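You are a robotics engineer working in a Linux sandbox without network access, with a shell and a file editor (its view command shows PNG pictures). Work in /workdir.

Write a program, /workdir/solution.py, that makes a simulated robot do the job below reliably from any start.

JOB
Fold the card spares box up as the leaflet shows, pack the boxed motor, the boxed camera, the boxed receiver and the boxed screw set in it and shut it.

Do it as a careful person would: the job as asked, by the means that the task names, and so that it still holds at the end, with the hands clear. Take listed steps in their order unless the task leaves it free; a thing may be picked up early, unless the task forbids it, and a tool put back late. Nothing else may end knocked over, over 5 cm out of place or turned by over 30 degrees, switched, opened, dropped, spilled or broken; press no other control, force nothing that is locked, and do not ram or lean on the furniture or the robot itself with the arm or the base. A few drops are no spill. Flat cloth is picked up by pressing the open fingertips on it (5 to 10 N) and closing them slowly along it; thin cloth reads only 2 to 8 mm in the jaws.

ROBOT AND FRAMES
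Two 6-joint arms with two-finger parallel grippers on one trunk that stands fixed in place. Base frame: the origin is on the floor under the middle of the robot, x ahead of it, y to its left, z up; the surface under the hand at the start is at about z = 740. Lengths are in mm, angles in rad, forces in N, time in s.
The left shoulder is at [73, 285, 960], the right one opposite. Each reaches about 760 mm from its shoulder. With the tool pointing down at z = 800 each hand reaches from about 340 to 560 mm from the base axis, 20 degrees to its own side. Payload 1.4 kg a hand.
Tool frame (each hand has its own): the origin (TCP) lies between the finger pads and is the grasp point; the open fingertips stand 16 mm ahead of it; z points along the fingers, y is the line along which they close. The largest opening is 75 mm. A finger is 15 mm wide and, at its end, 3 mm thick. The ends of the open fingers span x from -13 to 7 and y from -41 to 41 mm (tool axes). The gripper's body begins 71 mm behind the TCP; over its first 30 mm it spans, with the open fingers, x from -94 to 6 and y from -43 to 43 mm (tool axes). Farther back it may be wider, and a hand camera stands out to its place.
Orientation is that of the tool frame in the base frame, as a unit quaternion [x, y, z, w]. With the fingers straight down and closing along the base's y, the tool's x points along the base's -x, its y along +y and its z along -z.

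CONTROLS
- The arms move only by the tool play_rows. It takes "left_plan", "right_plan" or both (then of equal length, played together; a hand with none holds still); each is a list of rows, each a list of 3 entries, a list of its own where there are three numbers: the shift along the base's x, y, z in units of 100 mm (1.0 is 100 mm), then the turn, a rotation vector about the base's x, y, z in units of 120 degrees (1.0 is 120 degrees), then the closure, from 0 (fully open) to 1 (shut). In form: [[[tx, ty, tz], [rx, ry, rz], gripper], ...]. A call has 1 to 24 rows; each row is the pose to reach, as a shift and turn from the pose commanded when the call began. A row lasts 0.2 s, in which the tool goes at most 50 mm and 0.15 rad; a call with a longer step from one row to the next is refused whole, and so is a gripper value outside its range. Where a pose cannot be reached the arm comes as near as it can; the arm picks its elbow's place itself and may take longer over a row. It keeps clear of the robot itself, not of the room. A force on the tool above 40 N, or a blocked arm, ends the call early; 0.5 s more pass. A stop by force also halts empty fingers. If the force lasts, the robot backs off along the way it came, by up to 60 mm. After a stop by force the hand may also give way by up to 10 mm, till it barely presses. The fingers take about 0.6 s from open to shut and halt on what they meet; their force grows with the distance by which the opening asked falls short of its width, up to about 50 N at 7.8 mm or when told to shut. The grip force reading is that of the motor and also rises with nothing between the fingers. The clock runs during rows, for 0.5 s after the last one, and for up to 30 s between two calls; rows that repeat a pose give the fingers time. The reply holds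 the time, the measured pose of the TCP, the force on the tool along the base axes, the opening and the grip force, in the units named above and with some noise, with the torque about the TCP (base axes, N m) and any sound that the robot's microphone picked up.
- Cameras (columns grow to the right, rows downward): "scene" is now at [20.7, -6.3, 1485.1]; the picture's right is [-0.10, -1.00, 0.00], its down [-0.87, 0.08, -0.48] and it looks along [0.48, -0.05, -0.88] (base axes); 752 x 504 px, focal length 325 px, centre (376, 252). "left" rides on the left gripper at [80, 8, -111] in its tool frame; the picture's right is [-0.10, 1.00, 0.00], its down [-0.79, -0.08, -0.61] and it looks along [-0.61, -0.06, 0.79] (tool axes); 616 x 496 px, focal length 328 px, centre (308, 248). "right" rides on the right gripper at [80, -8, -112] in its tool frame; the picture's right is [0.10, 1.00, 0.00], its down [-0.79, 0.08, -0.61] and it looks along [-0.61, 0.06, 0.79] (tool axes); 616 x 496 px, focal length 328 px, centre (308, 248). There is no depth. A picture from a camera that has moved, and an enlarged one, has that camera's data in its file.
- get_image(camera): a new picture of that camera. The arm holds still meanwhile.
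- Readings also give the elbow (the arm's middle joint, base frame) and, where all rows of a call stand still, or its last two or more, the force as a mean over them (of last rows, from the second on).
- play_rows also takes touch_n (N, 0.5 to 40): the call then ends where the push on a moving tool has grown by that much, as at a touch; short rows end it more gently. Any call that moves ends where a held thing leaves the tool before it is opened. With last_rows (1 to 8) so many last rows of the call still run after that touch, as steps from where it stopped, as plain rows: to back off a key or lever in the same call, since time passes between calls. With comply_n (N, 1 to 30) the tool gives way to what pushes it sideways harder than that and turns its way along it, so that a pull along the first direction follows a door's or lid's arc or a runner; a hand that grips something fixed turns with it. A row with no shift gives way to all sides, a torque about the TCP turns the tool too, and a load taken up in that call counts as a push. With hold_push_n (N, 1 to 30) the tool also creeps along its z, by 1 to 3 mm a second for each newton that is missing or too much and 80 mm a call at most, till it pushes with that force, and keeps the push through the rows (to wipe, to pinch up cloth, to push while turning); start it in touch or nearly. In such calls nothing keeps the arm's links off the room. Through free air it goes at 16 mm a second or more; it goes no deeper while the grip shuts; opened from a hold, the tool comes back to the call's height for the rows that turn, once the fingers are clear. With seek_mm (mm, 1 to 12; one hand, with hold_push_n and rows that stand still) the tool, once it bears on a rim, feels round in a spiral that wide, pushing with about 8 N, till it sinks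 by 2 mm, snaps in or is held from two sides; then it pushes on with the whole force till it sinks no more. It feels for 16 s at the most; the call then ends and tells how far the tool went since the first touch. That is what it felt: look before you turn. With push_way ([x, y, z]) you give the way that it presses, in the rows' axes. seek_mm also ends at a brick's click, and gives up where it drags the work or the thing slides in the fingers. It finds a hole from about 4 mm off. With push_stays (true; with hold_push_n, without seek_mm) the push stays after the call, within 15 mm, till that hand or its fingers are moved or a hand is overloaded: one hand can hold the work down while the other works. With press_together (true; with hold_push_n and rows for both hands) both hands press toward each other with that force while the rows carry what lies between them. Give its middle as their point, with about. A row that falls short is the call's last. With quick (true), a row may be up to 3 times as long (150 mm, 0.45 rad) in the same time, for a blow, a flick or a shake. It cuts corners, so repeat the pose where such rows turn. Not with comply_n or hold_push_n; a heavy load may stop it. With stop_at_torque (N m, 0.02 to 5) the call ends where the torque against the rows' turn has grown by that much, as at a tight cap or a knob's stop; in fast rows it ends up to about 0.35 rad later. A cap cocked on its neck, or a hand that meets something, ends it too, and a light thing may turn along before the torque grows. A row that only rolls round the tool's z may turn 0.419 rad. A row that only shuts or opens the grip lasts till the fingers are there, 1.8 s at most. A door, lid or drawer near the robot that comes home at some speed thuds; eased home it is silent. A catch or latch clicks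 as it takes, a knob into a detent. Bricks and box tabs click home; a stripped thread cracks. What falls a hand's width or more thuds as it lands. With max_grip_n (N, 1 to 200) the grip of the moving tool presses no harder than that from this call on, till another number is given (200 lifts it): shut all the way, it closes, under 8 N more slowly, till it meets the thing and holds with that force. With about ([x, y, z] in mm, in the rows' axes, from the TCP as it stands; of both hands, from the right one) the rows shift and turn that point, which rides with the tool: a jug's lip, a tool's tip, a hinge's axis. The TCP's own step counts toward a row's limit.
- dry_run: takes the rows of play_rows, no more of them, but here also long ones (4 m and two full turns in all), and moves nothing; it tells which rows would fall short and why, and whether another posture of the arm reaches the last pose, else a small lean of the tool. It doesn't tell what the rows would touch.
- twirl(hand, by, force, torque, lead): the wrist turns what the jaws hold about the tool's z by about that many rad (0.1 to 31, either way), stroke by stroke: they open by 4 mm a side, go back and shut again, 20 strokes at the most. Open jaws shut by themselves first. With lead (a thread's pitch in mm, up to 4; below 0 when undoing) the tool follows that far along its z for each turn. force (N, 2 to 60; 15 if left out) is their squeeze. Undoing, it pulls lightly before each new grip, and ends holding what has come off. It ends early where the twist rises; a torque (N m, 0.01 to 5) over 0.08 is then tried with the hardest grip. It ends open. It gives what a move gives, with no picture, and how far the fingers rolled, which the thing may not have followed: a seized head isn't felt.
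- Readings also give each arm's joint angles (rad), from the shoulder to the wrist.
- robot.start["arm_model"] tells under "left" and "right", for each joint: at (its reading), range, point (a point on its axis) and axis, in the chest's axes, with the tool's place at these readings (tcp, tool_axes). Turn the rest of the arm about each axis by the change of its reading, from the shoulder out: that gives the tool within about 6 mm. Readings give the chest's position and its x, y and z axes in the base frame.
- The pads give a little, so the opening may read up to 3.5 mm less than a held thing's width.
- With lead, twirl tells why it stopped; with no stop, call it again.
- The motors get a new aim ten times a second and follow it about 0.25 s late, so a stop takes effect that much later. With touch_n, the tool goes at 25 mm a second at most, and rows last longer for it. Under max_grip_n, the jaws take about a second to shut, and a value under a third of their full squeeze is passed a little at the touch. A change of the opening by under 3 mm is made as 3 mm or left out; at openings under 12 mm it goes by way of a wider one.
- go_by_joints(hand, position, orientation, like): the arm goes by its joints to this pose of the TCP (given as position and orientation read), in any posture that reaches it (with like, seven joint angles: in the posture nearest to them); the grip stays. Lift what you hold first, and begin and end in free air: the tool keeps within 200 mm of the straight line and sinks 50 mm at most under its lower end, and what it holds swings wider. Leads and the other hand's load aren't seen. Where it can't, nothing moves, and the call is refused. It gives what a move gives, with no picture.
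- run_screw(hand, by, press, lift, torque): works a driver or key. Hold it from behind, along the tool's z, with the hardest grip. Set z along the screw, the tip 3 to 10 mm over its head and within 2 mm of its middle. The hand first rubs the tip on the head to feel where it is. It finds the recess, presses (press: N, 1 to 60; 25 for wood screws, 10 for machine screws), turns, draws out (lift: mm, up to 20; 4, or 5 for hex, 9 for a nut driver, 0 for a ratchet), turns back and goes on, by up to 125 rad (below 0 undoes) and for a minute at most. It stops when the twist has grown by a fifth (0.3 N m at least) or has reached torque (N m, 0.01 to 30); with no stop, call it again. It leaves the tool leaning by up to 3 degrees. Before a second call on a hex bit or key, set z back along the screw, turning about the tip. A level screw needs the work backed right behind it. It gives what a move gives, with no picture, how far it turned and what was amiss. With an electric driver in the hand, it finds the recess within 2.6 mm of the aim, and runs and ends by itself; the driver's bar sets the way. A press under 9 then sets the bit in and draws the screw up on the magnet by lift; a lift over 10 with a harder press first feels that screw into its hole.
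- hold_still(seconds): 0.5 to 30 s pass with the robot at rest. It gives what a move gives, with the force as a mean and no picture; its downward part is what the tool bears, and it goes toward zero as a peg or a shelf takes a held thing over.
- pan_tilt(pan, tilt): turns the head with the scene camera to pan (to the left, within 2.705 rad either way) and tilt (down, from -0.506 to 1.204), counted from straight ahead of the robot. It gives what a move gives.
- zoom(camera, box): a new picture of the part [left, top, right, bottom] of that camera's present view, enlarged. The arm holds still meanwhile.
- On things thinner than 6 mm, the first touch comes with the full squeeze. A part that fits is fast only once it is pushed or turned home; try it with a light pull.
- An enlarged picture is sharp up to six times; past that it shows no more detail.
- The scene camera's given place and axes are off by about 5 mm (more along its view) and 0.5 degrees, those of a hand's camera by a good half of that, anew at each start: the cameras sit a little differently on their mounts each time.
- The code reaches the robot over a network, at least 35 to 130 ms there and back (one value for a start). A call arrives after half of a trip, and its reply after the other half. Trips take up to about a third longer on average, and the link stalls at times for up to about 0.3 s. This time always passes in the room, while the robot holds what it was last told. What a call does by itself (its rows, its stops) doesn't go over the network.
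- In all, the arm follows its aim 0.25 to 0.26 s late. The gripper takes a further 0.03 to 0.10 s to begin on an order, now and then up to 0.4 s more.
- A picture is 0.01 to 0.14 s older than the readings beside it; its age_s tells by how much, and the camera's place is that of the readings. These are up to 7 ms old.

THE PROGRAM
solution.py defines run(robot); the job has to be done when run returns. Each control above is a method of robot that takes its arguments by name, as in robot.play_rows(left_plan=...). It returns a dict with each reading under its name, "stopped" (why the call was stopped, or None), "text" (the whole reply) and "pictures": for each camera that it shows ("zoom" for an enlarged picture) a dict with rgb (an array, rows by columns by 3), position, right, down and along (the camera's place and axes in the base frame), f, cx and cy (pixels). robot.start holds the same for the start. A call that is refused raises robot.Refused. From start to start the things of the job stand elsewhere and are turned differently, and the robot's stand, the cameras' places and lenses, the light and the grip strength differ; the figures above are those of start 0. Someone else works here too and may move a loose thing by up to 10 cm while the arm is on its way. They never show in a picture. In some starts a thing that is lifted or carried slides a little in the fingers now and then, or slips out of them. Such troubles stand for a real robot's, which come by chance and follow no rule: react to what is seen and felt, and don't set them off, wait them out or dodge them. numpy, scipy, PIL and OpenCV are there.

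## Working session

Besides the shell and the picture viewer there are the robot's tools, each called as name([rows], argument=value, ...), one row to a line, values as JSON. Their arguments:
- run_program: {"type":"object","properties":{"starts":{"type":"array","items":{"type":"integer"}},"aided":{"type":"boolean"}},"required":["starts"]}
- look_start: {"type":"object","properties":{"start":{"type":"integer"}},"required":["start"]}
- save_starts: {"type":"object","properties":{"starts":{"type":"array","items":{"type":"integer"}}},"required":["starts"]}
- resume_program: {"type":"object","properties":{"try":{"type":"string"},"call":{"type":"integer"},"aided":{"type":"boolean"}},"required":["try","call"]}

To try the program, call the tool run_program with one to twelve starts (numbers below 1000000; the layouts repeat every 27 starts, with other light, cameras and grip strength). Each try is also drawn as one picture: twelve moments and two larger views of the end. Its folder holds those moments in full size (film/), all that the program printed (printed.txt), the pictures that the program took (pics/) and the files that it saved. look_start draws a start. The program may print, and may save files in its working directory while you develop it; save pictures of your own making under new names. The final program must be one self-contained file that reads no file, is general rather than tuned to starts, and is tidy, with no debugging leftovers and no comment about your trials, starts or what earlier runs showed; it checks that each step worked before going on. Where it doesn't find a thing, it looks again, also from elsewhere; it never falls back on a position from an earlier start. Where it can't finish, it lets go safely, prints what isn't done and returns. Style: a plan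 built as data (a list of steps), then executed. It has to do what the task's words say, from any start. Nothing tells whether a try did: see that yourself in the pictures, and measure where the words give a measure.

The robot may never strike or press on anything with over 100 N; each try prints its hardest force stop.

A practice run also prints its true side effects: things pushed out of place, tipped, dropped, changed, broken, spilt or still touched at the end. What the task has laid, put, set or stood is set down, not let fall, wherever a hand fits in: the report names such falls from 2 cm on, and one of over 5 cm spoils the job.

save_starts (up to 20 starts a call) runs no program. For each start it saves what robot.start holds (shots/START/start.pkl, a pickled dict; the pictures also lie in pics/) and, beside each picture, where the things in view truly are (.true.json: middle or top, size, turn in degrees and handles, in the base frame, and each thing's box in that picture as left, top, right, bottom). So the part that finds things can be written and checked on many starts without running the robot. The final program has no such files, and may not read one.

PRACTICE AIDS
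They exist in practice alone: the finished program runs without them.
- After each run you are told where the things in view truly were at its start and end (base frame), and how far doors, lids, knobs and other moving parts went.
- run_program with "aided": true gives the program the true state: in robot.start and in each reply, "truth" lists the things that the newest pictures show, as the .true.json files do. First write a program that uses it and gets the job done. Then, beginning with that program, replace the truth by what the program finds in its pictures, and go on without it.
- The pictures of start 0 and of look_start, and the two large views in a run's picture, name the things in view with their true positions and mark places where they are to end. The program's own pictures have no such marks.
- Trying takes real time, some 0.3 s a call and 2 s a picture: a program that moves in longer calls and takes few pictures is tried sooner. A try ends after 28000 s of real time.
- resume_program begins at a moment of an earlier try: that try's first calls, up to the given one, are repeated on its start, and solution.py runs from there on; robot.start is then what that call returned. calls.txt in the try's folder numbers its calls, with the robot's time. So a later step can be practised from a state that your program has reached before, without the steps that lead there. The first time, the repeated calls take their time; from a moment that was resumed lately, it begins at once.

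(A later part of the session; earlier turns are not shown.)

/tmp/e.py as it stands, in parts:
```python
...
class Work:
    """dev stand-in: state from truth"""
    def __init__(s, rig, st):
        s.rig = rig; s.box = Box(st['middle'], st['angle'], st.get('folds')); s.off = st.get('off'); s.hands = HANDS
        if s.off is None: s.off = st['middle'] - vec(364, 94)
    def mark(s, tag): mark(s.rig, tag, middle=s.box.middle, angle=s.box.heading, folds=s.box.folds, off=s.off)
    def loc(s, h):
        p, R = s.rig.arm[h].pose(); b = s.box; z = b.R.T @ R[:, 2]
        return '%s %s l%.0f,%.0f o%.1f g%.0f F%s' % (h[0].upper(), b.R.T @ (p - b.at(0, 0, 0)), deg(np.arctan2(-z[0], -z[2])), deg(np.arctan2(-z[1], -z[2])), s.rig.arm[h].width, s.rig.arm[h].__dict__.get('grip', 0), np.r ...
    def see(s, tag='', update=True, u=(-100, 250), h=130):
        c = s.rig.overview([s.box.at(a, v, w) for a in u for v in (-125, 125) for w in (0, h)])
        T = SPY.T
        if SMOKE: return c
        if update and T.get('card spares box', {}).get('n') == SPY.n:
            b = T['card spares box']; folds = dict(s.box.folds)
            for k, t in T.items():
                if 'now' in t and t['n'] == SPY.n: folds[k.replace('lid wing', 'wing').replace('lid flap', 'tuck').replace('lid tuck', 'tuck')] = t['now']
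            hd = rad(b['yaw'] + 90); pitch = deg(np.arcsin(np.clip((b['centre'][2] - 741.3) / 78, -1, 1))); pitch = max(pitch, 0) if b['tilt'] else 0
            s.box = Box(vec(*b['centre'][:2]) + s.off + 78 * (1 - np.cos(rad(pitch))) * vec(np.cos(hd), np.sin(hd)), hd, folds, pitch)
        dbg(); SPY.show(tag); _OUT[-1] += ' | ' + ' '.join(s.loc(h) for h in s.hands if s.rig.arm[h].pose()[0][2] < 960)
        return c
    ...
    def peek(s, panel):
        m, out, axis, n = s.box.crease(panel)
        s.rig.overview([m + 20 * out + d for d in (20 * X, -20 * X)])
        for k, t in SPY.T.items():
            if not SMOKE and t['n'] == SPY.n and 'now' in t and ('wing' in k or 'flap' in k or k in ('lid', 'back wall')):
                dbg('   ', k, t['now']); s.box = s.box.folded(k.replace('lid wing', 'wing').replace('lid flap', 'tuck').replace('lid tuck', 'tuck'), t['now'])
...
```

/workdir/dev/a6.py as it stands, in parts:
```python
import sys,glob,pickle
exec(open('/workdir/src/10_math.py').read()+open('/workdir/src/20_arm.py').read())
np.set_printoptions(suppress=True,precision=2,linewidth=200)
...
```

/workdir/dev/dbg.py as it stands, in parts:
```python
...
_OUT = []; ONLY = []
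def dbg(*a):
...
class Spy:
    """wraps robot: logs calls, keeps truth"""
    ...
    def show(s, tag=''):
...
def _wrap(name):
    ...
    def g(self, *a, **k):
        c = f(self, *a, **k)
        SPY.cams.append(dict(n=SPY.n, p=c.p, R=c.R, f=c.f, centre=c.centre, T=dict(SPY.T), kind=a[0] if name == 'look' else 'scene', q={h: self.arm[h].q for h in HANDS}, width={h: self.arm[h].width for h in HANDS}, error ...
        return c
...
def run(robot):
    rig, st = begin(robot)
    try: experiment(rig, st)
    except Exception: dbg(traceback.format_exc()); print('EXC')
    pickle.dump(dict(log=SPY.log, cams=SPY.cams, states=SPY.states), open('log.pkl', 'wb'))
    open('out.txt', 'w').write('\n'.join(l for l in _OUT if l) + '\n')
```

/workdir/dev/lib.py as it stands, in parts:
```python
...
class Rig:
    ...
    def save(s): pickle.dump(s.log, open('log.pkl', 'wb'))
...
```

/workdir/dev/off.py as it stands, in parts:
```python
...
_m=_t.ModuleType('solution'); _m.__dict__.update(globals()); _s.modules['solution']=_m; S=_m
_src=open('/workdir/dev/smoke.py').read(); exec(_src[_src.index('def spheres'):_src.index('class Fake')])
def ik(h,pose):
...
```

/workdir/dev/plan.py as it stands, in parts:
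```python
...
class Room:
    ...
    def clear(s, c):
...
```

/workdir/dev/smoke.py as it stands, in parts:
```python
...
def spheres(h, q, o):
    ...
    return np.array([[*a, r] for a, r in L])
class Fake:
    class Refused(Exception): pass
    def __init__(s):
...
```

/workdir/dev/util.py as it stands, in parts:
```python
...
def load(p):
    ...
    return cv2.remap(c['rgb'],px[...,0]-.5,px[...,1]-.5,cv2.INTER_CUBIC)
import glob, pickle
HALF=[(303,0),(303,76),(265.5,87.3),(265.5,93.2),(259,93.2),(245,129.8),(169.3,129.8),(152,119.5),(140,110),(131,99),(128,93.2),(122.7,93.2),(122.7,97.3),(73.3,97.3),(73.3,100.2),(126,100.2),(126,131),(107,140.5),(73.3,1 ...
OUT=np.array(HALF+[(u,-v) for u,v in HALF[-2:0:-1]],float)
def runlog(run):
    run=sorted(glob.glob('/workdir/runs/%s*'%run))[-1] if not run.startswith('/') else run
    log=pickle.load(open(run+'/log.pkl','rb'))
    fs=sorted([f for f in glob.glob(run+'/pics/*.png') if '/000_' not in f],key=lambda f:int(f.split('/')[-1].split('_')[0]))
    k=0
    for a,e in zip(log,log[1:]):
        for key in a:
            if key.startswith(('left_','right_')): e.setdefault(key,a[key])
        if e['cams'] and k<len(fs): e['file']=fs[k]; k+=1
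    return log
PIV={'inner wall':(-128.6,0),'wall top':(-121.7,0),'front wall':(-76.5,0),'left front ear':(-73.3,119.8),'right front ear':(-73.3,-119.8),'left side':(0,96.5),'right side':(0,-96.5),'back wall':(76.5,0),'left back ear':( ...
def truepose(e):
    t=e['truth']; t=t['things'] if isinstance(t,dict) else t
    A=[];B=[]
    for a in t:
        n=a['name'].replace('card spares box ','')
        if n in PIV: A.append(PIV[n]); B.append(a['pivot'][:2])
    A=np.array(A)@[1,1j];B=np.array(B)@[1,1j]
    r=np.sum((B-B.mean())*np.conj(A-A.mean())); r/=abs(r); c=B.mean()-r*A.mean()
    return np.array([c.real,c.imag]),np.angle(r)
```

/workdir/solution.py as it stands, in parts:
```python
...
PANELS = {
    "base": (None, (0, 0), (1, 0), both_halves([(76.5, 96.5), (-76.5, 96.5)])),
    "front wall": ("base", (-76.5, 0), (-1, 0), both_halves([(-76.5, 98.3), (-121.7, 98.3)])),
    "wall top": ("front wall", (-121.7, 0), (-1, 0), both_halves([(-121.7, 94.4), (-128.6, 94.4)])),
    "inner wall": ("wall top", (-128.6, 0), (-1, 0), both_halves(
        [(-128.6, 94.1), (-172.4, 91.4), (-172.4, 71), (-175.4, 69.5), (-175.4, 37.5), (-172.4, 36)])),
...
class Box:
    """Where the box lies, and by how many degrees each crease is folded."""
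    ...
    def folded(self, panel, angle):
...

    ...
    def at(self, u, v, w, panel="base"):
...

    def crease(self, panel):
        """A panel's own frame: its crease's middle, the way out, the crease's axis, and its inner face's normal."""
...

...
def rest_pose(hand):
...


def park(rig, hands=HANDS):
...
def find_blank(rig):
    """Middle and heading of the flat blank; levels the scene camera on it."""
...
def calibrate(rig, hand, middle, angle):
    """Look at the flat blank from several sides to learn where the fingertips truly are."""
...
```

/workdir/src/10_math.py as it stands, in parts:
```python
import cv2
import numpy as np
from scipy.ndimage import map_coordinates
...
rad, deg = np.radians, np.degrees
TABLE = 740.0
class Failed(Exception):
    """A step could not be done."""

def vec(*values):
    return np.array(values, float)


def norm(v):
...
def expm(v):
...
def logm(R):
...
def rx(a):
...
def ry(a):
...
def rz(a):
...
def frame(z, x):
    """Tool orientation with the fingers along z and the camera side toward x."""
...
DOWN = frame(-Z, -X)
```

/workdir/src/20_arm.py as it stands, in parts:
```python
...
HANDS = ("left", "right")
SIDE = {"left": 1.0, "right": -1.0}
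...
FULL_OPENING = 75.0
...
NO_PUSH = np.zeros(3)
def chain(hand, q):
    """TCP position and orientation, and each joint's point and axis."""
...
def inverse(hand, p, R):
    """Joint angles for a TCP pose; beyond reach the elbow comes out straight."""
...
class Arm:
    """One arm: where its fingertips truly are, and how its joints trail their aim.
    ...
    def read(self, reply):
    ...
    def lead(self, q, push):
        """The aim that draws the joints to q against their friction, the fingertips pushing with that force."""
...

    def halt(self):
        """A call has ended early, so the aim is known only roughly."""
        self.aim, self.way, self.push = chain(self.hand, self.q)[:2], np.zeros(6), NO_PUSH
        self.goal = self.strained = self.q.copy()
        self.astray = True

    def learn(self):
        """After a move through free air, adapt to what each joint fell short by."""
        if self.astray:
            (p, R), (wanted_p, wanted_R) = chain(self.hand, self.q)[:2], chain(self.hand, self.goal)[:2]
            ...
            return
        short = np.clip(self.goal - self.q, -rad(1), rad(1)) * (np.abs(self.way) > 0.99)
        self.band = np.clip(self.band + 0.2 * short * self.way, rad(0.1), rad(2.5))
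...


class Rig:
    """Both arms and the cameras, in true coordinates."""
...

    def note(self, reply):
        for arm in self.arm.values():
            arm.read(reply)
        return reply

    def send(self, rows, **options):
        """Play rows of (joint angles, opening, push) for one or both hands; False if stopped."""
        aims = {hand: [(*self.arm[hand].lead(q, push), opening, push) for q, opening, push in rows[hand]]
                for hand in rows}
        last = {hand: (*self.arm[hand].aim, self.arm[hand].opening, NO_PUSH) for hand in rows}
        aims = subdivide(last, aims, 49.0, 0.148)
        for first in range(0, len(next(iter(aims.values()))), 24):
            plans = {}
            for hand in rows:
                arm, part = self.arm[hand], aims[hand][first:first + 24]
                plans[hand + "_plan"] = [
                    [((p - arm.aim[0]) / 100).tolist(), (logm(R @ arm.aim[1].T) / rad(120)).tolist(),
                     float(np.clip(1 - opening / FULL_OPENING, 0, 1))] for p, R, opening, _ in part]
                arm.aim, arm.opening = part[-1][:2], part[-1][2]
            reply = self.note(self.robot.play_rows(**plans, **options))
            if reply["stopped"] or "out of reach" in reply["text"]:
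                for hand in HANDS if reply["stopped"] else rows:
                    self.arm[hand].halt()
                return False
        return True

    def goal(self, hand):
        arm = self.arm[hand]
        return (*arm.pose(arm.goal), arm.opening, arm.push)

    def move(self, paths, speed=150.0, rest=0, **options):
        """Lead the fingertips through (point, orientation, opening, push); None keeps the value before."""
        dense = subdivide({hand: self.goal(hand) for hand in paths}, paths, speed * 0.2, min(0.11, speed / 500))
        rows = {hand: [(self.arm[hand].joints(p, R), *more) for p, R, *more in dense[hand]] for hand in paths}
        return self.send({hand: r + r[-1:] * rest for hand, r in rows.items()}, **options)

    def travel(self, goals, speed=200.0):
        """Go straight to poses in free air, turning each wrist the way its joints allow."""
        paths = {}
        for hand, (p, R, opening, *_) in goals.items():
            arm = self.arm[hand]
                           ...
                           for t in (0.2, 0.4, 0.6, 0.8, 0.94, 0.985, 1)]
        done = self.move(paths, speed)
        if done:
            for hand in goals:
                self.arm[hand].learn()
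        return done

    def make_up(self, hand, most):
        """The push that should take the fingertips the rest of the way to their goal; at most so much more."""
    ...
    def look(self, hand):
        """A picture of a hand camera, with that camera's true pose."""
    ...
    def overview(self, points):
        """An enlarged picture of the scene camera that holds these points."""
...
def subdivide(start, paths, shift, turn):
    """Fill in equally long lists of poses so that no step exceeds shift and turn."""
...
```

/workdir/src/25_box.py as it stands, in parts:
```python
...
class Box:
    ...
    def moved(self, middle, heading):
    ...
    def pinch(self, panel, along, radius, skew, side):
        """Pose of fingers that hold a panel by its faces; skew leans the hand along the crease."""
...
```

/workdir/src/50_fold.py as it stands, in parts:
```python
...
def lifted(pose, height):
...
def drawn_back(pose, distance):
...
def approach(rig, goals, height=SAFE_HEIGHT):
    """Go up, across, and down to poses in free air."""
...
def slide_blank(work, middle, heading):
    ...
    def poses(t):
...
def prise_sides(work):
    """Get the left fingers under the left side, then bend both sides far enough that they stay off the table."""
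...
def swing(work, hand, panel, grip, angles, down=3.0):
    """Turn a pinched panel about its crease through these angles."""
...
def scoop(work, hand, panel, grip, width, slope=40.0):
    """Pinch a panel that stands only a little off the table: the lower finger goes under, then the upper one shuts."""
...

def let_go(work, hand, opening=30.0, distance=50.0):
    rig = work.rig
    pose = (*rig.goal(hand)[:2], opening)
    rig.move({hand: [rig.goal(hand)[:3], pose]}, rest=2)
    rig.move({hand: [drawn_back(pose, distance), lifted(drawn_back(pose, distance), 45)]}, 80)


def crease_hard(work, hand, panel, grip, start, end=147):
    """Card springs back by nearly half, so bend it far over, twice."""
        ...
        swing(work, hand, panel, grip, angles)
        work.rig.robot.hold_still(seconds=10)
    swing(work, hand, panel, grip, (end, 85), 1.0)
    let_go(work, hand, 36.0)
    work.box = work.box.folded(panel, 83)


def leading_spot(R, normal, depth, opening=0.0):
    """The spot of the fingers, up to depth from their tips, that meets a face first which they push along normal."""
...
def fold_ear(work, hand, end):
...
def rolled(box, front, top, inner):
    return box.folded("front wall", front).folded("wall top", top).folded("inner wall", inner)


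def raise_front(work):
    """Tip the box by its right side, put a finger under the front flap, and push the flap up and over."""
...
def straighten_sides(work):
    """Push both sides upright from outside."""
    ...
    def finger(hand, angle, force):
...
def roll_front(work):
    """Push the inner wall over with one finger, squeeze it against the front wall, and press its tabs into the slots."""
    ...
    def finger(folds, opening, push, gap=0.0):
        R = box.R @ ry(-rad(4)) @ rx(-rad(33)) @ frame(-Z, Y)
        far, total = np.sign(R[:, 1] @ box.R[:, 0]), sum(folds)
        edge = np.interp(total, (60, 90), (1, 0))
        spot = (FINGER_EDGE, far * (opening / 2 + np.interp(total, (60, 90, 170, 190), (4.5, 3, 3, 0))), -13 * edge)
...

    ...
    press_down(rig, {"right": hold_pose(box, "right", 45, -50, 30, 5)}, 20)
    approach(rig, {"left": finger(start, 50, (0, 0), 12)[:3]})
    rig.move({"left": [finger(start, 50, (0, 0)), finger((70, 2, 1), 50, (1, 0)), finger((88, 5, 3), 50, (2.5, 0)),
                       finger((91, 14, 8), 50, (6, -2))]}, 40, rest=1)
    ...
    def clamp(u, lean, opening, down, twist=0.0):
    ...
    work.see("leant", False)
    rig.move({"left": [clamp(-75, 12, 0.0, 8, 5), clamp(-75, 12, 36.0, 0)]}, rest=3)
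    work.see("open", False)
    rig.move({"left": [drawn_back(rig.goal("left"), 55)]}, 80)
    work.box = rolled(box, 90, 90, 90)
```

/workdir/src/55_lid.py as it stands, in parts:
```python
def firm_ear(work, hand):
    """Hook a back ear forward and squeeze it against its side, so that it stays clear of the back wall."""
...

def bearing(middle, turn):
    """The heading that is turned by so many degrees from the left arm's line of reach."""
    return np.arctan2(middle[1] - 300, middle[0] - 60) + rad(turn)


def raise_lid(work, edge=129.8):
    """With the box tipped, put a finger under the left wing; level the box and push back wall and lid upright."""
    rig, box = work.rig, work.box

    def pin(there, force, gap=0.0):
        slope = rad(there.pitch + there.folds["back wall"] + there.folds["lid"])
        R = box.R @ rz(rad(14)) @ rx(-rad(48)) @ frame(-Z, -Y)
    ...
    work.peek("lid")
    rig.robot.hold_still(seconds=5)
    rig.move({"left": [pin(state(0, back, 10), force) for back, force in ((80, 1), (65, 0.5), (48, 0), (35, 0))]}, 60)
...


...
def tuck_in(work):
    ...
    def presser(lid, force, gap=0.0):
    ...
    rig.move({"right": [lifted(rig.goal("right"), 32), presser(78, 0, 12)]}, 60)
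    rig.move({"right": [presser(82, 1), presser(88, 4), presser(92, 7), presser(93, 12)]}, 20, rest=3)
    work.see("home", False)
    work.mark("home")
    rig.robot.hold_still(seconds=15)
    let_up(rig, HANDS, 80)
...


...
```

```bash
cd /workdir
python3 - <<'E'
p='/workdir/src/20_arm.py'; s=open(p).read()
a=s.index('    def halt(self):'); b=s.index('        short = np.clip(self.goal - self.q')
s=s[:a]+'''    def halt(self):
        """A call was stopped, and the robot has taken the measured pose for its aim."""
        self.aim, self.way, self.push = chain(self.hand, self.q)[:2], np.zeros(6), NO_PUSH
        self.goal = self.strained = self.q.copy()
        self.astray = True

    def learn(self):
        """After a move through free air, adapt to what each joint fell short by."""
'''+s[b:]
a=s.index('    def note(self, reply):'); b=s.index('    def goal(self, hand):')
s=s[:a]+'''    def note(self, reply):
        for arm in self.arm.values():
            arm.read(reply)
        self.heard += re.findall(r"\\w+", reply.get("heard") or "")
        return reply

    def send(self, rows, **options):
        """Play rows of (joint angles, opening, push) for one or both hands."""
        aims = {hand: [(*self.arm[hand].lead(q, push), opening, push) for q, opening, push in rows[hand]]
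                for hand in rows}
        last = {hand: (*self.arm[hand].aim, self.arm[hand].opening, NO_PUSH) for hand in rows}
        aims = subdivide(last, aims, 49.0, 0.148)
        played, total, misses = 0, len(next(iter(aims.values()))), 0
        while played < total:
            count = min(24, total - played)
            plans = {hand + "_plan": [self.arm[hand].row(*aim[:3]) for aim in aims[hand][played:played + count]]
                     for hand in rows}
            reply = self.note(self.robot.play_rows(**plans, **options))
            short = re.search(r"(\\w+) hand out of reach.*?row (\\d+)", reply["text"])
            played += int(short.group(2)) if short else count
            for hand in rows:
                *self.arm[hand].aim, self.arm[hand].opening = aims[hand][played - 1][:3]
            if short:
                self.arm[short.group(1)].astray, misses = True, misses + 1
            if reply["stopped"] or misses > 8:
                for arm in self.arm.values():
                    arm.halt()
                raise Stopped(reply["stopped"] or "a pose was out of reach")

    def wait(self, seconds):
        self.note(self.robot.hold_still(seconds=seconds))

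    def recover_aim(self, hand):
        """Rows count from the robot's aim; where that is in doubt, set it outright."""
        arm = self.arm[hand]
        try:
            self.note(self.robot.go_by_joints(hand=hand, position=arm.aim[0].tolist(), like=np.insert(arm.q, 2, 0).tolist(),
                                              orientation=Rotation.from_matrix(arm.aim[1]).as_quat().tolist()))
            arm.astray = False
        except self.robot.Refused:
            pass

'''+s[b:]
s=s.replace('''    def halt(self):''','''    def row(self, p, R, opening):
        """The row that takes the aim to this pose."""
        return [((p - self.aim[0]) / 100).tolist(), (logm(R @ self.aim[1].T) / rad(120)).tolist(),
                float(np.clip(1 - opening / FULL_OPENING, 0, 1))]

    def halt(self):''')
s=s.replace('''        return self.send({hand: r + r[-1:] * rest''','''        self.send({hand: r + r[-1:] * rest''')
s=s.replace('''        done = self.move(paths, speed)
        if done:
            for hand in goals:
                self.arm[hand].learn()
        return done
''','''        self.move(paths, speed)
        for hand, (p, *_) in goals.items():
            if not self.arm[hand].astray:
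                self.arm[hand].learn()
            elif p[2] > TABLE + 150:
                self.recover_aim(hand)
''')
open(p,'w').write(s)
p='/workdir/src/10_math.py'; s=open(p).read()
s=s.replace('import cv2\n','import re\n\nimport cv2\n').replace('''def vec(*values):''','''class Stopped(Failed):
    """The robot ended a move early."""


def vec(*values):''')
open(p,'w').write(s)
p='/workdir/src/50_fold.py'; s=open(p).read()
s=s.replace('''def let_go(work, hand, opening=30.0, distance=50.0):
    rig = work.rig
    pose = (*rig.goal(hand)[:2], opening)
    rig.move({hand: [rig.goal(hand)[:3], pose]}, rest=2)
    rig.move({hand: [drawn_back(pose, distance), lifted(drawn_back(pose, distance), 45)]}, 80)
''','''def withdraw(rig, hand, poses, speed=80):
    """Lead an opened hand away; card that springs after the fingers can end the first attempt."""
    try:
        rig.move({hand: poses}, speed)
    except Stopped as stop:
        if "left the tool" not in str(stop):
            raise
        rig.move({hand: poses[-1:]}, speed)


def let_go(work, hand, opening=30.0, distance=50.0):
    rig = work.rig
    pose = (*rig.goal(hand)[:2], opening)
    rig.move({hand: [rig.goal(hand)[:3]]})
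    withdraw(rig, hand, [pose] * 3 + [drawn_back(pose, distance), lifted(drawn_back(pose, distance), 45)])
''')
s=s.replace('work.rig.robot.hold_still(seconds=10)','work.rig.wait(10)')
s=s.replace('''        R = box.R @ ry(-rad(4)) @ rx(-rad(33)) @ frame(-Z, Y)
        far, total = np.sign(R[:, 1] @ box.R[:, 0]), sum(folds)
''','''        total = sum(folds)
        R = box.R @ ry(rad(np.interp(total, (55, 100), (7, -4)))) @ rx(-rad(33)) @ frame(-Z, Y)
        far = np.sign(R[:, 1] @ box.R[:, 0])
''')
s=s.replace('''    approach(rig, {"left": finger(start, 50, (0, 0), 12)[:3]})
    rig.move({"left": [finger(start, 50, (0, 0)), finger((70, 2, 1), 50, (1, 0)),''','''    approach(rig, {"left": finger(start, 4, (0, 0), 12)[:3]})
    rig.move({"left": [finger(start, 4, (0, 0)), finger((70, 2, 1), 24, (1, 0)),''')
s=s.replace('''    rig.move({"left": [clamp(-75, 12, 0.0, 8, 5), clamp(-75, 12, 36.0, 0)]}, rest=3)
    work.see("open", False)
    rig.move({"left": [drawn_back(rig.goal("left"), 55)]}, 80)
''','''    free = clamp(-75, 12, 36.0, 0)
    withdraw(rig, "left", [clamp(-75, 12, 0.0, 8, 5), free, free, free, drawn_back(free, 55)])
''')
open(p,'w').write(s)
p='/workdir/src/55_lid.py'; s=open(p).read()
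s=s.replace('work.rig.robot.hold_still(seconds=10)','work.rig.wait(10)').replace('rig.robot.hold_still(seconds=5)','rig.wait(5)').replace('rig.robot.hold_still(seconds=15)','rig.wait(15)')
s=s.replace('presser(92, 7), presser(93, 12)]','presser(90, 6)]')
open(p,'w').write(s)
E
cat > dev/x.py <<'E'
SMOKE = False
def truth_pose(T, n):
    b = T['card spares box']; hd = rad(b['yaw'] + 90)
    for k in ('front wall', 'back wall'):
        if k in T and T[k]['n'] == n:
            a = T[k]['axis']; h = np.arctan2(a[1], a[0]) + np.pi / 2; h += np.pi * np.round((hd - h) / np.pi); hd = (hd + 2 * h) / 3; break
    return vec(*b['centre'][:2]), hd
def tname(k): return k.replace('lid wing', 'wing').replace('lid flap', 'tuck').replace('lid tuck', 'tuck')
class Work:
    """dev stand-in: state from truth"""
    def __init__(s, rig, st):
        s.rig = rig; s.hands = HANDS; s.grasp = None; s.turn = 0.; s.pivot = vec(364, 94); s.side = -70.; s.tray = vec(339, -173)
        if st:
            s.box = Box(st['middle'], st['angle'], st.get('folds'), st.get('pitch', 0.)); s.off = st.get('off')
            for k in ('grasp', 'turn', 'pivot', 'side', 'tray'):
                if k in st: setattr(s, k, st[k])
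    def mine(s, p): return s.pivot + s.off + rz(s.turn)[:2, :2] @ (vec(*p[:2]) - s.pivot)
    def survey(s):
        park(s.rig); middle, angle = find_blank(s.rig); s.box = Box(middle, angle)
        s.pivot, hd = truth_pose(SPY.T, SPY.n); s.off = middle - s.pivot; s.turn = angle - hd
        t = SPY.T['order tray']; s.tray = s.mine(t['centre']); a = rad(t['yaw'] + 90); s.side = s.tray[1] + 100 * (abs(np.cos(a)) + abs(np.sin(a)))
        dbg('blank', middle, float(deg(angle)), 'off', s.off, float(deg(s.turn)), 'tray', s.tray, s.side)
    def mark(s, tag): mark(s.rig, tag, middle=s.box.middle, angle=s.box.heading, folds=s.box.folds, pitch=s.box.pitch, off=s.off, grasp=s.grasp, turn=s.turn, pivot=s.pivot, side=s.side, tray=s.tray)
    def loc(s, h):
        p, R = s.rig.arm[h].pose(); b = s.box; z = b.R.T @ R[:, 2]
        return '%s %s l%.0f,%.0f o%.1f g%.0f F%s' % (h[0].upper(), b.R.T @ (p - b.at(0, 0, 0)), deg(np.arctan2(-z[0], -z[2])), deg(np.arctan2(-z[1], -z[2])), s.rig.arm[h].width, s.rig.arm[h].__dict__.get('grip', 0), np.round(b.R.T @ s.rig.arm[h].force).astype(int))
    def see(s, tag='', update=True, u=(-190, 320), h=60):
        SPY.expected = s.box; SPY.tag = tag
        c = s.rig.overview([s.box.at(*uv, 0, k) + d for k in PANELS for uv in PANELS[k][3] for d in (vec(20, 20, 0), vec(-20, -20, 0))])
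        T = SPY.T
        if SMOKE: return c
        if update and T.get('card spares box', {}).get('n') == SPY.n:
            b = T['card spares box']; folds = dict(s.box.folds)
            for k, t in T.items():
                if 'now' in t and t['n'] == SPY.n: folds[tname(k)] = t['now']
            m, hd = truth_pose(T, SPY.n); hd += s.turn; pitch = deg(np.arcsin(np.clip((b['centre'][2] - 741.3) / 78, -1, 1))); pitch = max(pitch, 0) if b['tilt'] > 1 else 0
            s.box = Box(s.mine(m) + 78 * (1 - np.cos(rad(pitch))) * vec(np.cos(hd), np.sin(hd)), hd, folds, pitch)
        dbg(); SPY.show(tag); _OUT[-1] += ' | ' + ' '.join(s.loc(h) for h in s.hands if s.rig.arm[h].pose()[0][2] < 960)
        return c
    def expect(s, **folds):
        s.box = Box(s.box.middle, s.box.heading, {**s.box.folds, **{k.replace('_', ' '): v for k, v in folds.items()}}, s.box.pitch)
    def peek(s, panel):
        m, out, axis, n = s.box.crease(panel); SPY.tag = 'peek'
        s.rig.overview([m + 20 * out + d for d in (20 * X, -20 * X)])
        for k, t in SPY.T.items():
            if not SMOKE and t['n'] == SPY.n and 'now' in t and (tname(k) == panel or 'wing' in k or 'flap' in k or k in ('lid', 'back wall')):
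                dbg('   ', k, t['now']); s.box = s.box.folded(tname(k), t['now'])
    def need(s, panel, low, high=200):
        if not SMOKE and not low <= s.box.folds[panel] <= high: raise Failed('%s is %.0f' % (panel, s.box.folds[panel]))
    def find_part(s, name):
        SPY.tag = 'tray'; s.rig.overview([vec(*s.tray, 744) + d for d in (110 * X, -110 * X, 110 * Y, -110 * Y)])
        t = SPY.T[name]
        return vec(*s.mine(t['centre']), 744), rad(t['yaw'] + 90) + s.turn
E
sed -i "s/kind=a\[0\] if name == 'look' else 'scene',/kind=a[0] if name == 'look' else 'scene', tag=getattr(SPY, 'tag', ''), expected=(lambda b: b and (b.middle, b.heading, b.folds, b.pitch))(SPY.__dict__.get('expected')),/; s/tag=getattr(SPY, 'tag', '')/tag=SPY.__dict__.get('tag', '')/" dev/dbg.py
python3 - <<'E'
p='/workdir/dev/dbg.py'; s=open(p).read()
s=s.replace("""    except Exception: dbg(traceback.format_exc()); print('EXC')""","""    except Exception: dbg(traceback.format_exc()[-700:]); print('EXC')
    try: SPY.tag = 'end'; rig.overview([(x, y, TABLE) for x in (120, 820) for y in (-250, 500)]); robot.pan_tilt(pan=2.6, tilt=-0.5)
    except Exception: pass""")
open(p,'w').write(s)
E
cat > dev/p.py <<'E'
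def early(w):
    rig = w.rig
    goal = vec(np.clip(w.tray[0] + 50, 375, 400), w.side + 215)
    for i in range(3):
        if norm(goal - w.box.middle) < 12 and abs(deg(w.box.heading) + 14) < 4: break
        slide_blank(w, goal, rad(-14)); w.see('slid')
    w.mark('slid')
    prise_sides(w)
    crease_hard(w, 'left', 'left side', (20, 20, -28, -1), 55); w.expect(right_side=20); park(rig); w.see('left'); w.need('left side', 75)
    g = scoop(w, 'left', 'right side', (0, 22, 33, 1), 45.6); w.see('pinched', False)
    crease_hard(w, 'left', 'right side', g, 40); park(rig); w.see('right'); w.peek('right side'); w.need('right side', 75)
    w.mark('sides')
    for hand in HANDS:
        for end in ('front', 'back'):
            for i in range(2):
                fold_ear(w, hand, end); park(rig); w.see('ear')
                if SMOKE or w.box.folds['%s %s ear' % (hand, end)] > 55: break
            w.need('%s %s ear' % (hand, end), 55)
    w.peek('right side'); w.mark('ears')
    raise_front(w); park(rig); w.see('front'); w.need('front wall', 35); w.mark('front')
    straighten_sides(w); park(rig); w.see('sides'); w.mark('upright')
    roll_front(w); park(rig); w.see('rolled'); w.need('front wall', 85); w.mark('rolled')
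    firm_ear(w, 'left'); firm_ear(w, 'right'); park(rig); w.see('firm'); w.mark('firm')
def begin_work(rig):
    w = Work(rig, None); w.survey()
    if not SMOKE:
        for h in HANDS: calibrate(rig, h, w.box.middle, w.box.heading)
    w.see('cal'); w.mark('cal')
    return w
E
cat > dev/e3.py <<'E'
def experiment(rig, st):
    w = begin_work(rig)
    if not SMOKE:
        for i in range(2):
            for h in HANDS:
                p = vec(330, 200 * SIDE[h], 930); rig.arm[h].astray = i == 1; rig.travel({h: (p, DOWN, 0.)}); park(rig, [h]); dbg('lag', i, h, rig.arm[h].pose()[0] - rest_pose(h)[0])
    early(w)
E
cat > dev/go <<'E'
#!/bin/bash
# go EXP [RUN TAG]: build with helpers and smoke test (LAY="0 2 10" for layouts)
cd /workdir; cat dev/x.py dev/p.py $1 > /tmp/e.py; dev/b.sh /tmp/e.py $2 $3 && python3 dev/smoke.py $LAY
E
python3 - <<'E'
p='/workdir/dev/smoke.py'; s=open(p).read()
a=s.index('class Fake:')
s=s[:a]+'''import glob
def truth(i):
    T = {}
    for f in glob.glob('/workdir/shots/%d/pics/*.true.json' % i):
        for a in json.load(open(f))['things']: T[a['name']] = a
    return T
def boxdist(c, lo, hi):
    d = np.maximum(np.array(lo) - c[:, :3], c[:, :3] - np.array(hi)); return (np.linalg.norm(np.maximum(d, 0), axis=1) + np.minimum(d.max(1), 0) - c[:, 3]).min()
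ROOM = json.load(open('/workdir/dev/room.json')) if os.path.exists('/workdir/dev/room.json') else {}
class Fake:
    class Refused(Exception): pass
    def __init__(s, lay):
        s.start = pickle.load(open('/workdir/shots/%d/start.pkl' % lay, 'rb')); s.n = 0; s.rows = 0; s.warn = {}; s.lay = lay
        s.T = truth(lay); s.start['truth'] = list(s.T.values()); s.tray = S.vec(*s.T['order tray']['centre'][:2]); s.room = ROOM.get(str(lay), dict(tub=list(s.tray + (52, 575)), leaf=s.tray[0] + 365, edge=s.tray[0] - 180))
        st = pickle.loads(S.zlib.decompress(S.base64.b64decode(S.STATE))) if S.STATE else None
        s.aim = {h: st['arms'][h]['aim'] if st else S.Arm(h, s.start).aim for h in S.HANDS}; s.w = {h: 0. for h in S.HANDS}; s.n = st['n'] if st else 0
        if st: s.tray = st['extra'].get('tray', S.vec(339, -173)); s.room = dict(s.room, tub=list(s.tray + (52, 575)))
        s.q = {h: S.inverse(h, *s.aim[h]) for h in S.HANDS}
    def reply(s):
        r = dict(stopped=None, text='', pictures={}, t=0., heard='click')
        for h in S.HANDS:
            q = s.q[h]; r.update({h + '_joint angles': np.insert(q, 2, 0), h + '_position': S.chain(h, q)[0], h + '_width': max(2, s.w[h]), h + '_force': [0, 0, 0], h + '_torque': [0, 0, 0], h + '_finger_force': 0})
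        return r
    def note(s, key, value, info=''):
        f = sys._getframe(); names = []
        while f:
            if f.f_code.co_filename.endswith('solution.py') and f.f_code.co_name not in ('call', 'send', 'move', 'travel', 'run', 'experiment', 'early', 'late', 'execute'):
                names.append(f.f_code.co_name + ''.join(':' + str(f.f_locals[k]) for k in ('panel',) if k in f.f_locals and f.f_code.co_name.startswith('fold')))
            f = f.f_back
        key = (key, '<'.join(names[:3]))
        if key not in s.warn or value < s.warn[key][0]: s.warn[key] = (value, s.n, info)
    def check(s, q, tag):
        B = {h: spheres(h, q[h], s.w[h]) for h in S.HANDS}; a, b = B['left'], B['right']
        D = np.linalg.norm(a[:, None, :3] - b[None, :, :3], axis=2) - a[:, None, 3] - b[None, :, 3]; d = D.min()
        nm = lambda i: ['upper', 'elbow', 'elbow', 'fa4', 'fa3', 'fa2', 'fa1', 'pitchlink', 'motor', 'wrist', 'stalk', 'stalk', 'cam', 'cyl', 'cyl'][len(a) - 1 - i] if len(a) - 1 - i < 15 else 'body' if len(a) - 1 - i < 65 else 'finger'
        if d < 16: s.note('hands' + tag, d, '/'.join(map(nm, np.unravel_index(D.argmin(), D.shape))))
        for h in S.HANDS:
            c = B[h][:-3]; d = (np.hypot(np.maximum(c[:, 0] - 147, 0), np.maximum(c[:, 2] - 893, 0)) - c[:, 3]).min()
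            if d < 14 and tag: s.note('plate ' + h + tag, d)
            if tag: continue
            d = boxdist(c, (*s.room['tub'], 0), (900, 900, 872))
            if d < 20: s.note('tub ' + h, d)
            d = s.room['leaf'] - (c[:, 0] + c[:, 3]).max()
            if d < 20: s.note('leaf ' + h, d)
            d = (c[30:, 2] - c[30:, 3]).min() - 740
            if d < 6: s.note('table ' + h, d)
            if h == 'left':
                d = boxdist(c, (*(s.tray - 80), 0), (*(s.tray + 80), 775))
                if d < 12: s.note('parts ' + h, d)
    def send(s, rows):
        for i in range(len(next(iter(rows.values())))):
            for h in rows:
                q = s.q[h] = rows[h][i][0]; s.w[h] = rows[h][i][1]; m = np.minimum(q - S.JOINT_LOW, S.JOINT_HIGH - q)
                if m.min() < .04: s.note('limit %s j%d' % (h, m.argmin()), S.deg(m.min()), np.round(S.chain(h, q)[0]))
            s.check(s.q, '')
    def play_rows(s, **k):
        n = max(len(k.get(h + '_plan', [])) for h in S.HANDS); s.rows += n; start = dict(s.aim)
        for i in range(n):
            for h in S.HANDS:
                if h + '_plan' in k:
                    t, r, _ = k[h + '_plan'][i]; s.aim[h] = (start[h][0] + 100 * np.array(t), S.expm(np.array(r) * S.rad(120)) @ start[h][1])
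            if i % 2 or i == n - 1: s.check({h: S.inverse(h, *s.aim[h]) for h in S.HANDS}, ' aim')
        s.n += 1; return s.reply()
    def hold_still(s, **k): s.n += 1; s.rows += 5 * k['seconds']; return s.reply()
    def go_by_joints(s, **k): s.n += 1; return s.reply()
    def pan_tilt(s, **k): return s.reply()
    def get_image(s, camera): s.n += 1; return dict(text='', pictures={camera: s.start['pictures'][camera]})
    def zoom(s, camera, box): s.n += 1; return dict(text='', pictures={'zoom': s.start['pictures'][camera]})
def one(lay):
    os.makedirs('/tmp/s%d' % lay, exist_ok=True); os.chdir('/tmp/s%d' % lay); S._OUT.clear()
    f = Fake(lay); S.SMOKE = f
    def spy(rig, rows, **o): f.send(rows); return SEND(rig, rows, **o)
    S.Rig.send = spy; b = f.T['card spares box']; S.find_blank = lambda rig: (S.vec(*b['centre'][:2]), S.rad(b['yaw'] + 90))
    S.Spy.show = lambda *a: None; S.truth_pose = lambda T, n: S.find_blank(None)
    S.run(f); t = open('out.txt').read()
    return f.warn, t[t.index('Traceback') if 'Traceback' in t else -700:] if 'Error' in t or 'Failed' in t else '', f.n, f.rows
SEND = S.Rig.send
if __name__ == '__main__':
    import multiprocessing
    lays = [int(a) for a in sys.argv[1:]] or [1]; W = {}
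    for lay, (warn, err, n, rows) in zip(lays, multiprocessing.Pool(2).map(one, lays, 1)):
        for k, v in warn.items(): W.setdefault(k, []).append((lay, *v))
        if err: print(lay, err[-600:])
    for (k, where), L in W.items(): print(k, where, ' '.join('%d:%.0f' % l[:2] for l in L), min(L, key=lambda l: l[1])[3])
    print('smoke done', n, 'calls', rows, 'rows')
'''
open(p,'w').write(s)
E
time LAY="0 2 10 20 21 23" dev/go dev/e3.py
```

```text
tub left approach<prise_sides 0:2 10:5 20:8 21:6 23:-2 
tub left prise_sides 0:-57 2:-61 10:-66 20:-59 21:-66 23:-59 
tub left let_up<prise_sides 0:-15 2:-11 10:-31 20:-16 21:-32 23:-16 
tub left park<prise_sides 0:-15 2:-11 10:-31 20:-16 21:-32 23:-16 
tub left swing<crease_hard 0:9 10:4 20:9 21:4 23:3 
limit left j3 approach<scoop 0:-5 [354. -47. 869.]
tub left approach<fold_ear:left front ear 0:18 10:14 20:16 21:17 23:10 
plate right aim approach<fold_ear:right front ear 0:5 2:2 10:-7 20:-2 21:-7 23:4 
plate right aim fold_ear:right front ear 0:9 2:9 10:0 20:0 21:0 23:9 
table left raise_front 0:4 2:4 10:4 20:4 21:4 23:4 
table left let_go<raise_front 0:4 2:4 10:4 20:4 21:4 23:4 
table left withdraw<let_go<raise_front 0:4 2:4 10:4 20:4 21:4 23:4 
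table left approach<raise_front 0:4 2:4 10:4 20:4 21:4 23:4 
tub left approach<straighten_sides 2:17 10:6 21:7 23:15 
limit right j2 approach<firm_ear 2:-7 10:-10 21:-10 [421. 133. 875.]
limit left j3 prise_sides 10:-1 21:-2 [436. 390. 849.]
tub left fold_ear:left front ear 10:10 21:11 23:14 
leaf left approach<fold_ear:left back ear 10:10 20:-13 
leaf left fold_ear:left back ear 10:12 20:-12 
tub left approach<raise_front 10:-35 20:-57 21:14 
tub left raise_front 10:-45 20:-56 21:-10 23:7 
tub left let_go<raise_front 10:-29 20:-52 21:20 
tub left withdraw<let_go<raise_front 10:-29 20:-52 21:20 
limit right j2 approach<raise_front 10:-10 21:-10 [353. 169. 878.]
tub left let_up<raise_front 10:17 20:16 
limit right j2 let_up<raise_front 10:2 21:-10 [379. 210. 800.]
tub left straighten_sides 10:10 21:10 23:20 
tub left let_up<straighten_sides 10:11 21:11 
limit left j5 approach<roll_front 10:-2 21:-4 [252. 296. 874.]
limit left j5 roll_front 10:-1 21:-3 [257. 294. 830.]
leaf left approach<firm_ear 10:8 20:6 
leaf left firm_ear 10:17 20:14 
limit right j2 let_up<firm_ear 10:-10 21:-10 [450. 111. 818.]
parts left approach<scoop 20:11 21:12 
limit right j2 raise_front 21:-0 [379. 210. 784.]
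limit left j5 withdraw<roll_front 21:2 [328. 313. 816.]
limit right j2 firm_ear 21:-10 [450. 119. 768.]
smoke done 208 calls 1809 rows
real	0m25.186s
user	0m45.265s
sys	0m1.398s
```

```bash
cd /workdir; cat > /tmp/t.py <<'E'
exec(open('/workdir/dev/plan.py').read())
import pickle
L=pickle.load(open('/workdir/runs/028_start1/log.pkl','rb'))
err=L['states']['slid']['arms']['left']['error']; print(err[9:12], deg(err[:9]))
for e in L['log']:
    if 54<=e['n']<=74 and 'left_joint angles' in e:
        q=np.delete(np.array(e['left_joint angles']),2); c=spheres('left',q,e['left_width'])
        d = np.maximum(np.array([391,402,0]) - c[:, :3], c[:, :3] - np.array([900,900,872])); d=np.linalg.norm(np.maximum(d, 0), axis=1) + np.minimum(d.max(1), 0) - c[:, 3]
        print(e['n'],np.array(e['left_position']),round(d.min()),len(c)-1-d.argmin(),c[d.argmin()], np.array(e['left_force']))
E
python3 /tmp/t.py
```

```text
Traceback (most recent call last):
  File "/tmp/t.py", line 1, in <module>
    exec(open('/workdir/dev/plan.py').read())
    ~~~~^^^^^^^^^^^^^^^^^^^^^^^^^^^^^^^^^^^^^
  File "<string>", line 1, in <module>
  File "<string>", line 11, in <module>
  File "<string>", line 23, in <module>
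NameError: name 'os' is not defined. Did you mean: '_s'? Or did you forget to import 'os'?
```

```bash
cd /workdir; sed -i "s/_src.index('class Fake')/_src.index('import glob')/" dev/off.py; python3 /tmp/t.py
```

```text
[-17.2  16.    2.7] [-0.   0.1  0.2 -4.2 -0.1  1.   0.5 -0.3  0.6]
54 [298.  326.  998.2] 158 129 [306.5 328.7 983.5   0. ] [-0.5 -1.7 -1.5]
55 [298.3 326.2 998.7] 158 129 [307.  328.7 984.    0. ] [ 0.5  0.  -2.4]
56 [298.4 326.4 999.1] 158 129 [307.  328.7 984.    0. ] [ 0.1 -0.5 -1.9]
57 [298.5 326.5 999.3] 158 129 [306.5 328.7 984.    0. ] [ 1.  -0.5 -1.7]
58 [298.6 326.6 999.5] 158 129 [306.9 328.7 984.5   0. ] [ 0.3  0.2 -2.7]
59 [425.8 274.7 874.4] 81 101 [407.1 347.  931.1   0. ] [-4.8  0.2  0. ]
60 [424.8 273.3 769.4] 36 89 [413.1 366.  841.5   0. ] [-0.2  0.3  1.7]
61 [420.1 260.7 761.5] 48 89 [385.3 354.2 825.4   0. ] [ 4.   8.  -2.1]
62 [424.3 258.4 760.9] -28 8 [510.9 391.9 860.9  38. ] [-2.8  1.6  1.4]
63 [425.3 258.4 762.8] -36 8 [512.3 400.2 851.1  38. ] [-3.7  1.2  1. ]
64 [408.5 130.9 950.1] 190 89 [412.4 245.4 980.4   0. ] [0.7 4.8 0.4]
65 [421.4 241.3 801.2] -14 8 [515.8 382.  885.6  38. ] [ 0.1 -0.1  0.7]
66 [438.2 278.2 850.5] -3 59 [467.3 406.7 869.    0. ] [ 0.   0.3 -0.5]
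67 [422.9 278.6 832.4] 0 55 [486.3 401.6 855.4   0. ] [ 2.8  1.3 -2. ]
68 [412.2 231.2 805.9] -13 9 [404.8 380.4 891.9  42. ] [0.3 0.4 1.3]
69 [413.8 231.3 804. ] -14 9 [405.8 379.9 889.8  42. ] [0.6 1.5 1.5]
70 [413.6 231.3 803.9] -14 9 [405.8 379.9 889.8  42. ] [-0.4  1.2  1.7]
71 [413.5 231.1 803.8] -14 9 [405.8 379.9 889.8  42. ] [0.2 0.5 1.6]
72 [409.6 225.6 767.1] 32 9 [398.6 333.6 900.8  42. ] [ 3.5  0.8 -1. ]
74 [412.8 184.3 761.9] 202 127 [417.5 199.9 756.    0. ] [-1.4  2.8  8.4]
```

```bash
cd /workdir; ls runs/003_start0/pics | grep png | tr '\n' ' '; python3 - <<'E'
from PIL import Image
import glob
a=Image.open('/workdir/keep/044_start1/pics/'+sorted(f.split('/')[-1] for f in glob.glob('/workdir/keep/044_start1/pics/*zoom.png'))[1]).convert('RGB')
b=Image.open('/workdir/runs/053_start1/film.png').convert('RGB'); print(a.size,b.size)
W=Image.new('RGB',(1500,504)); W.paste(a,(0,0)); W.paste(Image.open(sorted(glob.glob('/workdir/runs/053_start1/film/*.png'))[-1]).convert('RGB').resize((748,504)),(752,0)); W.save('/workdir/pics/m.png'); print(sorted(glob.glob('/workdir/runs/053_start1/film/*.png')))
E
```

```text
003_zoom.png 010_zoom.png (752, 504) (1280, 1000)
['/workdir/runs/053_start1/film/00_475s.png', '/workdir/runs/053_start1/film/01_475s.png', '/workdir/runs/053_start1/film/02_475s.png', '/workdir/runs/053_start1/film/03_501s.png', '/workdir/runs/053_start1/film/04_501s.png', '/workdir/runs/053_start1/film/05_501s.png', '/workdir/runs/053_start1/film/06_501s.png', '/workdir/runs/053_start1/film/07_501s.png', '/workdir/runs/053_start1/film/08_501s.png', '/workdir/runs/053_start1/film/09_526s.png', '/workdir/runs/053_start1/film/10_526s.png', '/workdir/runs/053_start1/film/11_526s.png']
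```

View /workdir/pics/m.png

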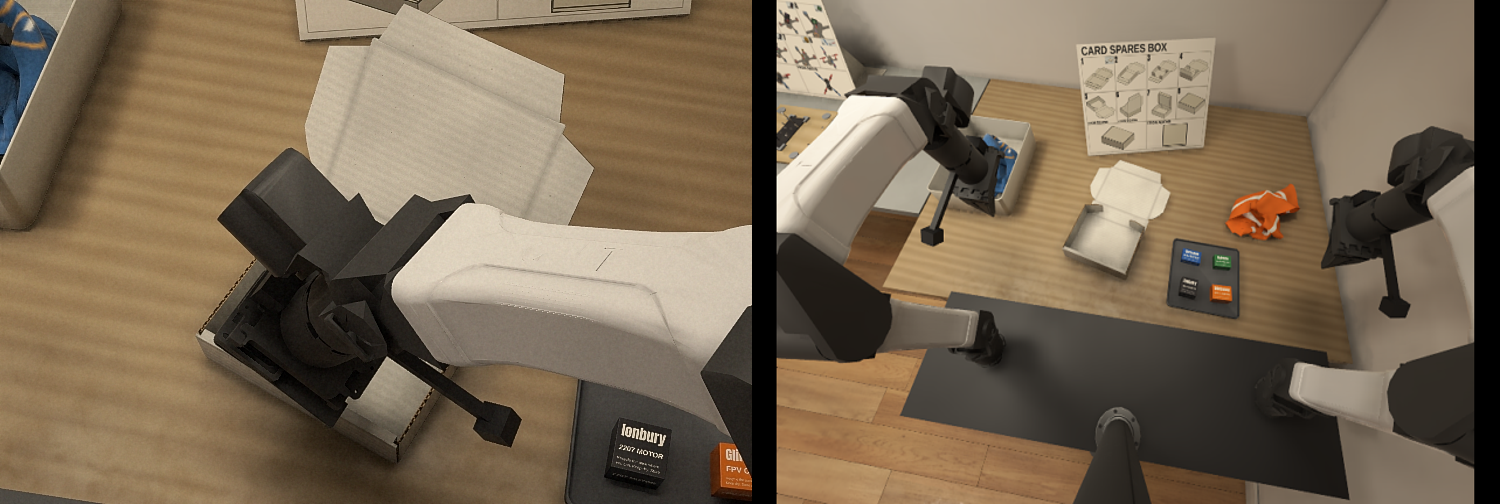

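```bash
cd /workdir; python3 - <<'E'
p='/workdir/src/50_fold.py'; s=open(p).read()
s=s.replace('''def crease_hard(work, hand, panel, grip, start, end=147):''','''def bearing(middle, turn):
    """The heading that is turned by so many degrees from the left arm's line of reach."""
    return np.arctan2(middle[1] - 300, middle[0] - 60) + rad(turn)


def way_to(box, middle, heading):
    return [box.moved(box.middle + t * (middle - box.middle), box.heading + t * (heading - box.heading))
            for t in np.linspace(0, 1, 5)]


def crease_hard(work, hand, panel, grip, start, end=147, place=None):''')
s=s.replace('''    swing(work, hand, panel, grip, (end, 85), 1.0)
''','''    swing(work, hand, panel, grip, (end, 85), 1.0)
    if place:
        way = way_to(work.box.folded(panel, 85), *place)
        work.rig.move({hand: [(*box.pinch(panel, *grip), 0.0) for box in way]}, 50, rest=1)
        work.box = way[-1]
''')
open(p,'w').write(s)
p='/workdir/src/55_lid.py'; s=open(p).read()
s=s.replace('''def bearing(middle, turn):
    """The heading that is turned by so many degrees from the left arm's line of reach."""
    return np.arctan2(middle[1] - 300, middle[0] - 60) + rad(turn)


''','')
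s=s.replace('''    box = work.box
    path = [box.moved(box.middle + t * (middle - box.middle), box.heading + t * (heading - box.heading))
            for t in np.linspace(0, 1, 5)]
''','''    path = way_to(work.box, middle, heading)
''')
open(p,'w').write(s)
p='/workdir/dev/p.py'; s=open(p).read()
s=s.replace('''    goal = vec(np.clip(w.tray[0] + 50, 375, 400), w.side + 215)''','''    goal = vec(np.clip(w.tray[0] + 50, 365, 400), w.side + 208); second = vec(np.clip(w.tray[0] + 50, 378, 395), max(w.side + 150, 115))''')
s=s.replace('''abs(deg(w.box.heading) + 14) < 4''','''abs(deg(w.box.heading - bearing(goal, 15))) < 4''').replace('slide_blank(w, goal, rad(-14))','slide_blank(w, goal, bearing(goal, 15))')
s=s.replace("crease_hard(w, 'left', 'right side', g, 40);","crease_hard(w, 'left', 'right side', g, 40, place=(second, bearing(second, 17)));")
open(p,'w').write(s)
p='/workdir/dev/smoke.py'; s=open(p).read()
s=s.replace("(52, 575)","(82, 608)").replace("(900, 900, 872)","(900, 900, 830)")
open(p,'w').write(s)
E
cat > dev/e3.py <<'E'
def experiment(rig, st):
    w = begin_work(rig)
    if not SMOKE:
        for i in range(2):
            for h in HANDS:
                p = vec(330, 200 * SIDE[h], 930); rig.arm[h].astray = i == 1; rig.travel({h: (p, DOWN, 0.)}); park(rig, [h]); dbg('lag', i, h, rig.arm[h].pose()[0] - rest_pose(h)[0])
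        SPY.tag = 'tub'
        for p, a in ((vec(300, 345, 1000), -12), (vec(330, 170, 1000), 30)):
            rig.travel({'left': (p, rz(rad(a)) @ ry(-rad(10)) @ DOWN, 0.)}); rig.look('left')
        rig.overview([(x, y, TABLE) for x in (120, 820) for y in (-350, 650)]); park(rig)
    early(w)
E
LAY="0 2 10 20 21 23" dev/go dev/e3.py
```

```text
tub left prise_sides 0:-10 2:-13 10:-20 20:-11 21:-19 23:-15 
limit left j3 approach<scoop 0:-2 23:0 [349. -52. 869.]
parts left approach<scoop 0:12 2:10 10:3 20:9 21:1 
plate right aim approach<fold_ear:right front ear 0:7 2:7 10:7 20:0 21:12 23:7 
plate right aim fold_ear:right front ear 0:8 2:8 10:4 20:0 21:7 23:8 
table left raise_front 0:4 2:4 10:4 20:4 21:4 23:4 
table left let_go<raise_front 0:4 2:4 10:4 20:4 21:4 23:4 
table left withdraw<let_go<raise_front 0:4 2:4 10:4 20:4 21:4 23:4 
table left approach<raise_front 0:4 2:4 10:4 20:4 21:4 23:4 
parts left scoop 2:9 10:4 20:11 21:3 
plate left aim fold_ear:left front ear 10:12 21:10 
leaf left approach<fold_ear:left back ear 10:7 20:-14 
leaf left fold_ear:left back ear 10:8 20:-13 
leaf left approach<firm_ear 10:16 20:6 
limit right j2 approach<firm_ear 10:2 21:-8 [489.  67. 874.]
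tub left approach<raise_front 20:-22 
tub left raise_front 20:-22 
tub left let_go<raise_front 20:-18 
tub left withdraw<let_go<raise_front 20:-18 
leaf left firm_ear 20:15 
smoke done 209 calls 1803 rows
```

```bash
cd /workdir; cat > dev/o <<'E'
#!/bin/bash
# o [N] [width]: out.txt of the last N runs
cd /workdir; for d in $(ls -d runs/*/ | sort -t/ -k2 -n | tail -${1:-1}); do echo "== ${d:5}"; cut -c1-${2:-260} $d/out.txt; done
E
```

```text
(no output)
```

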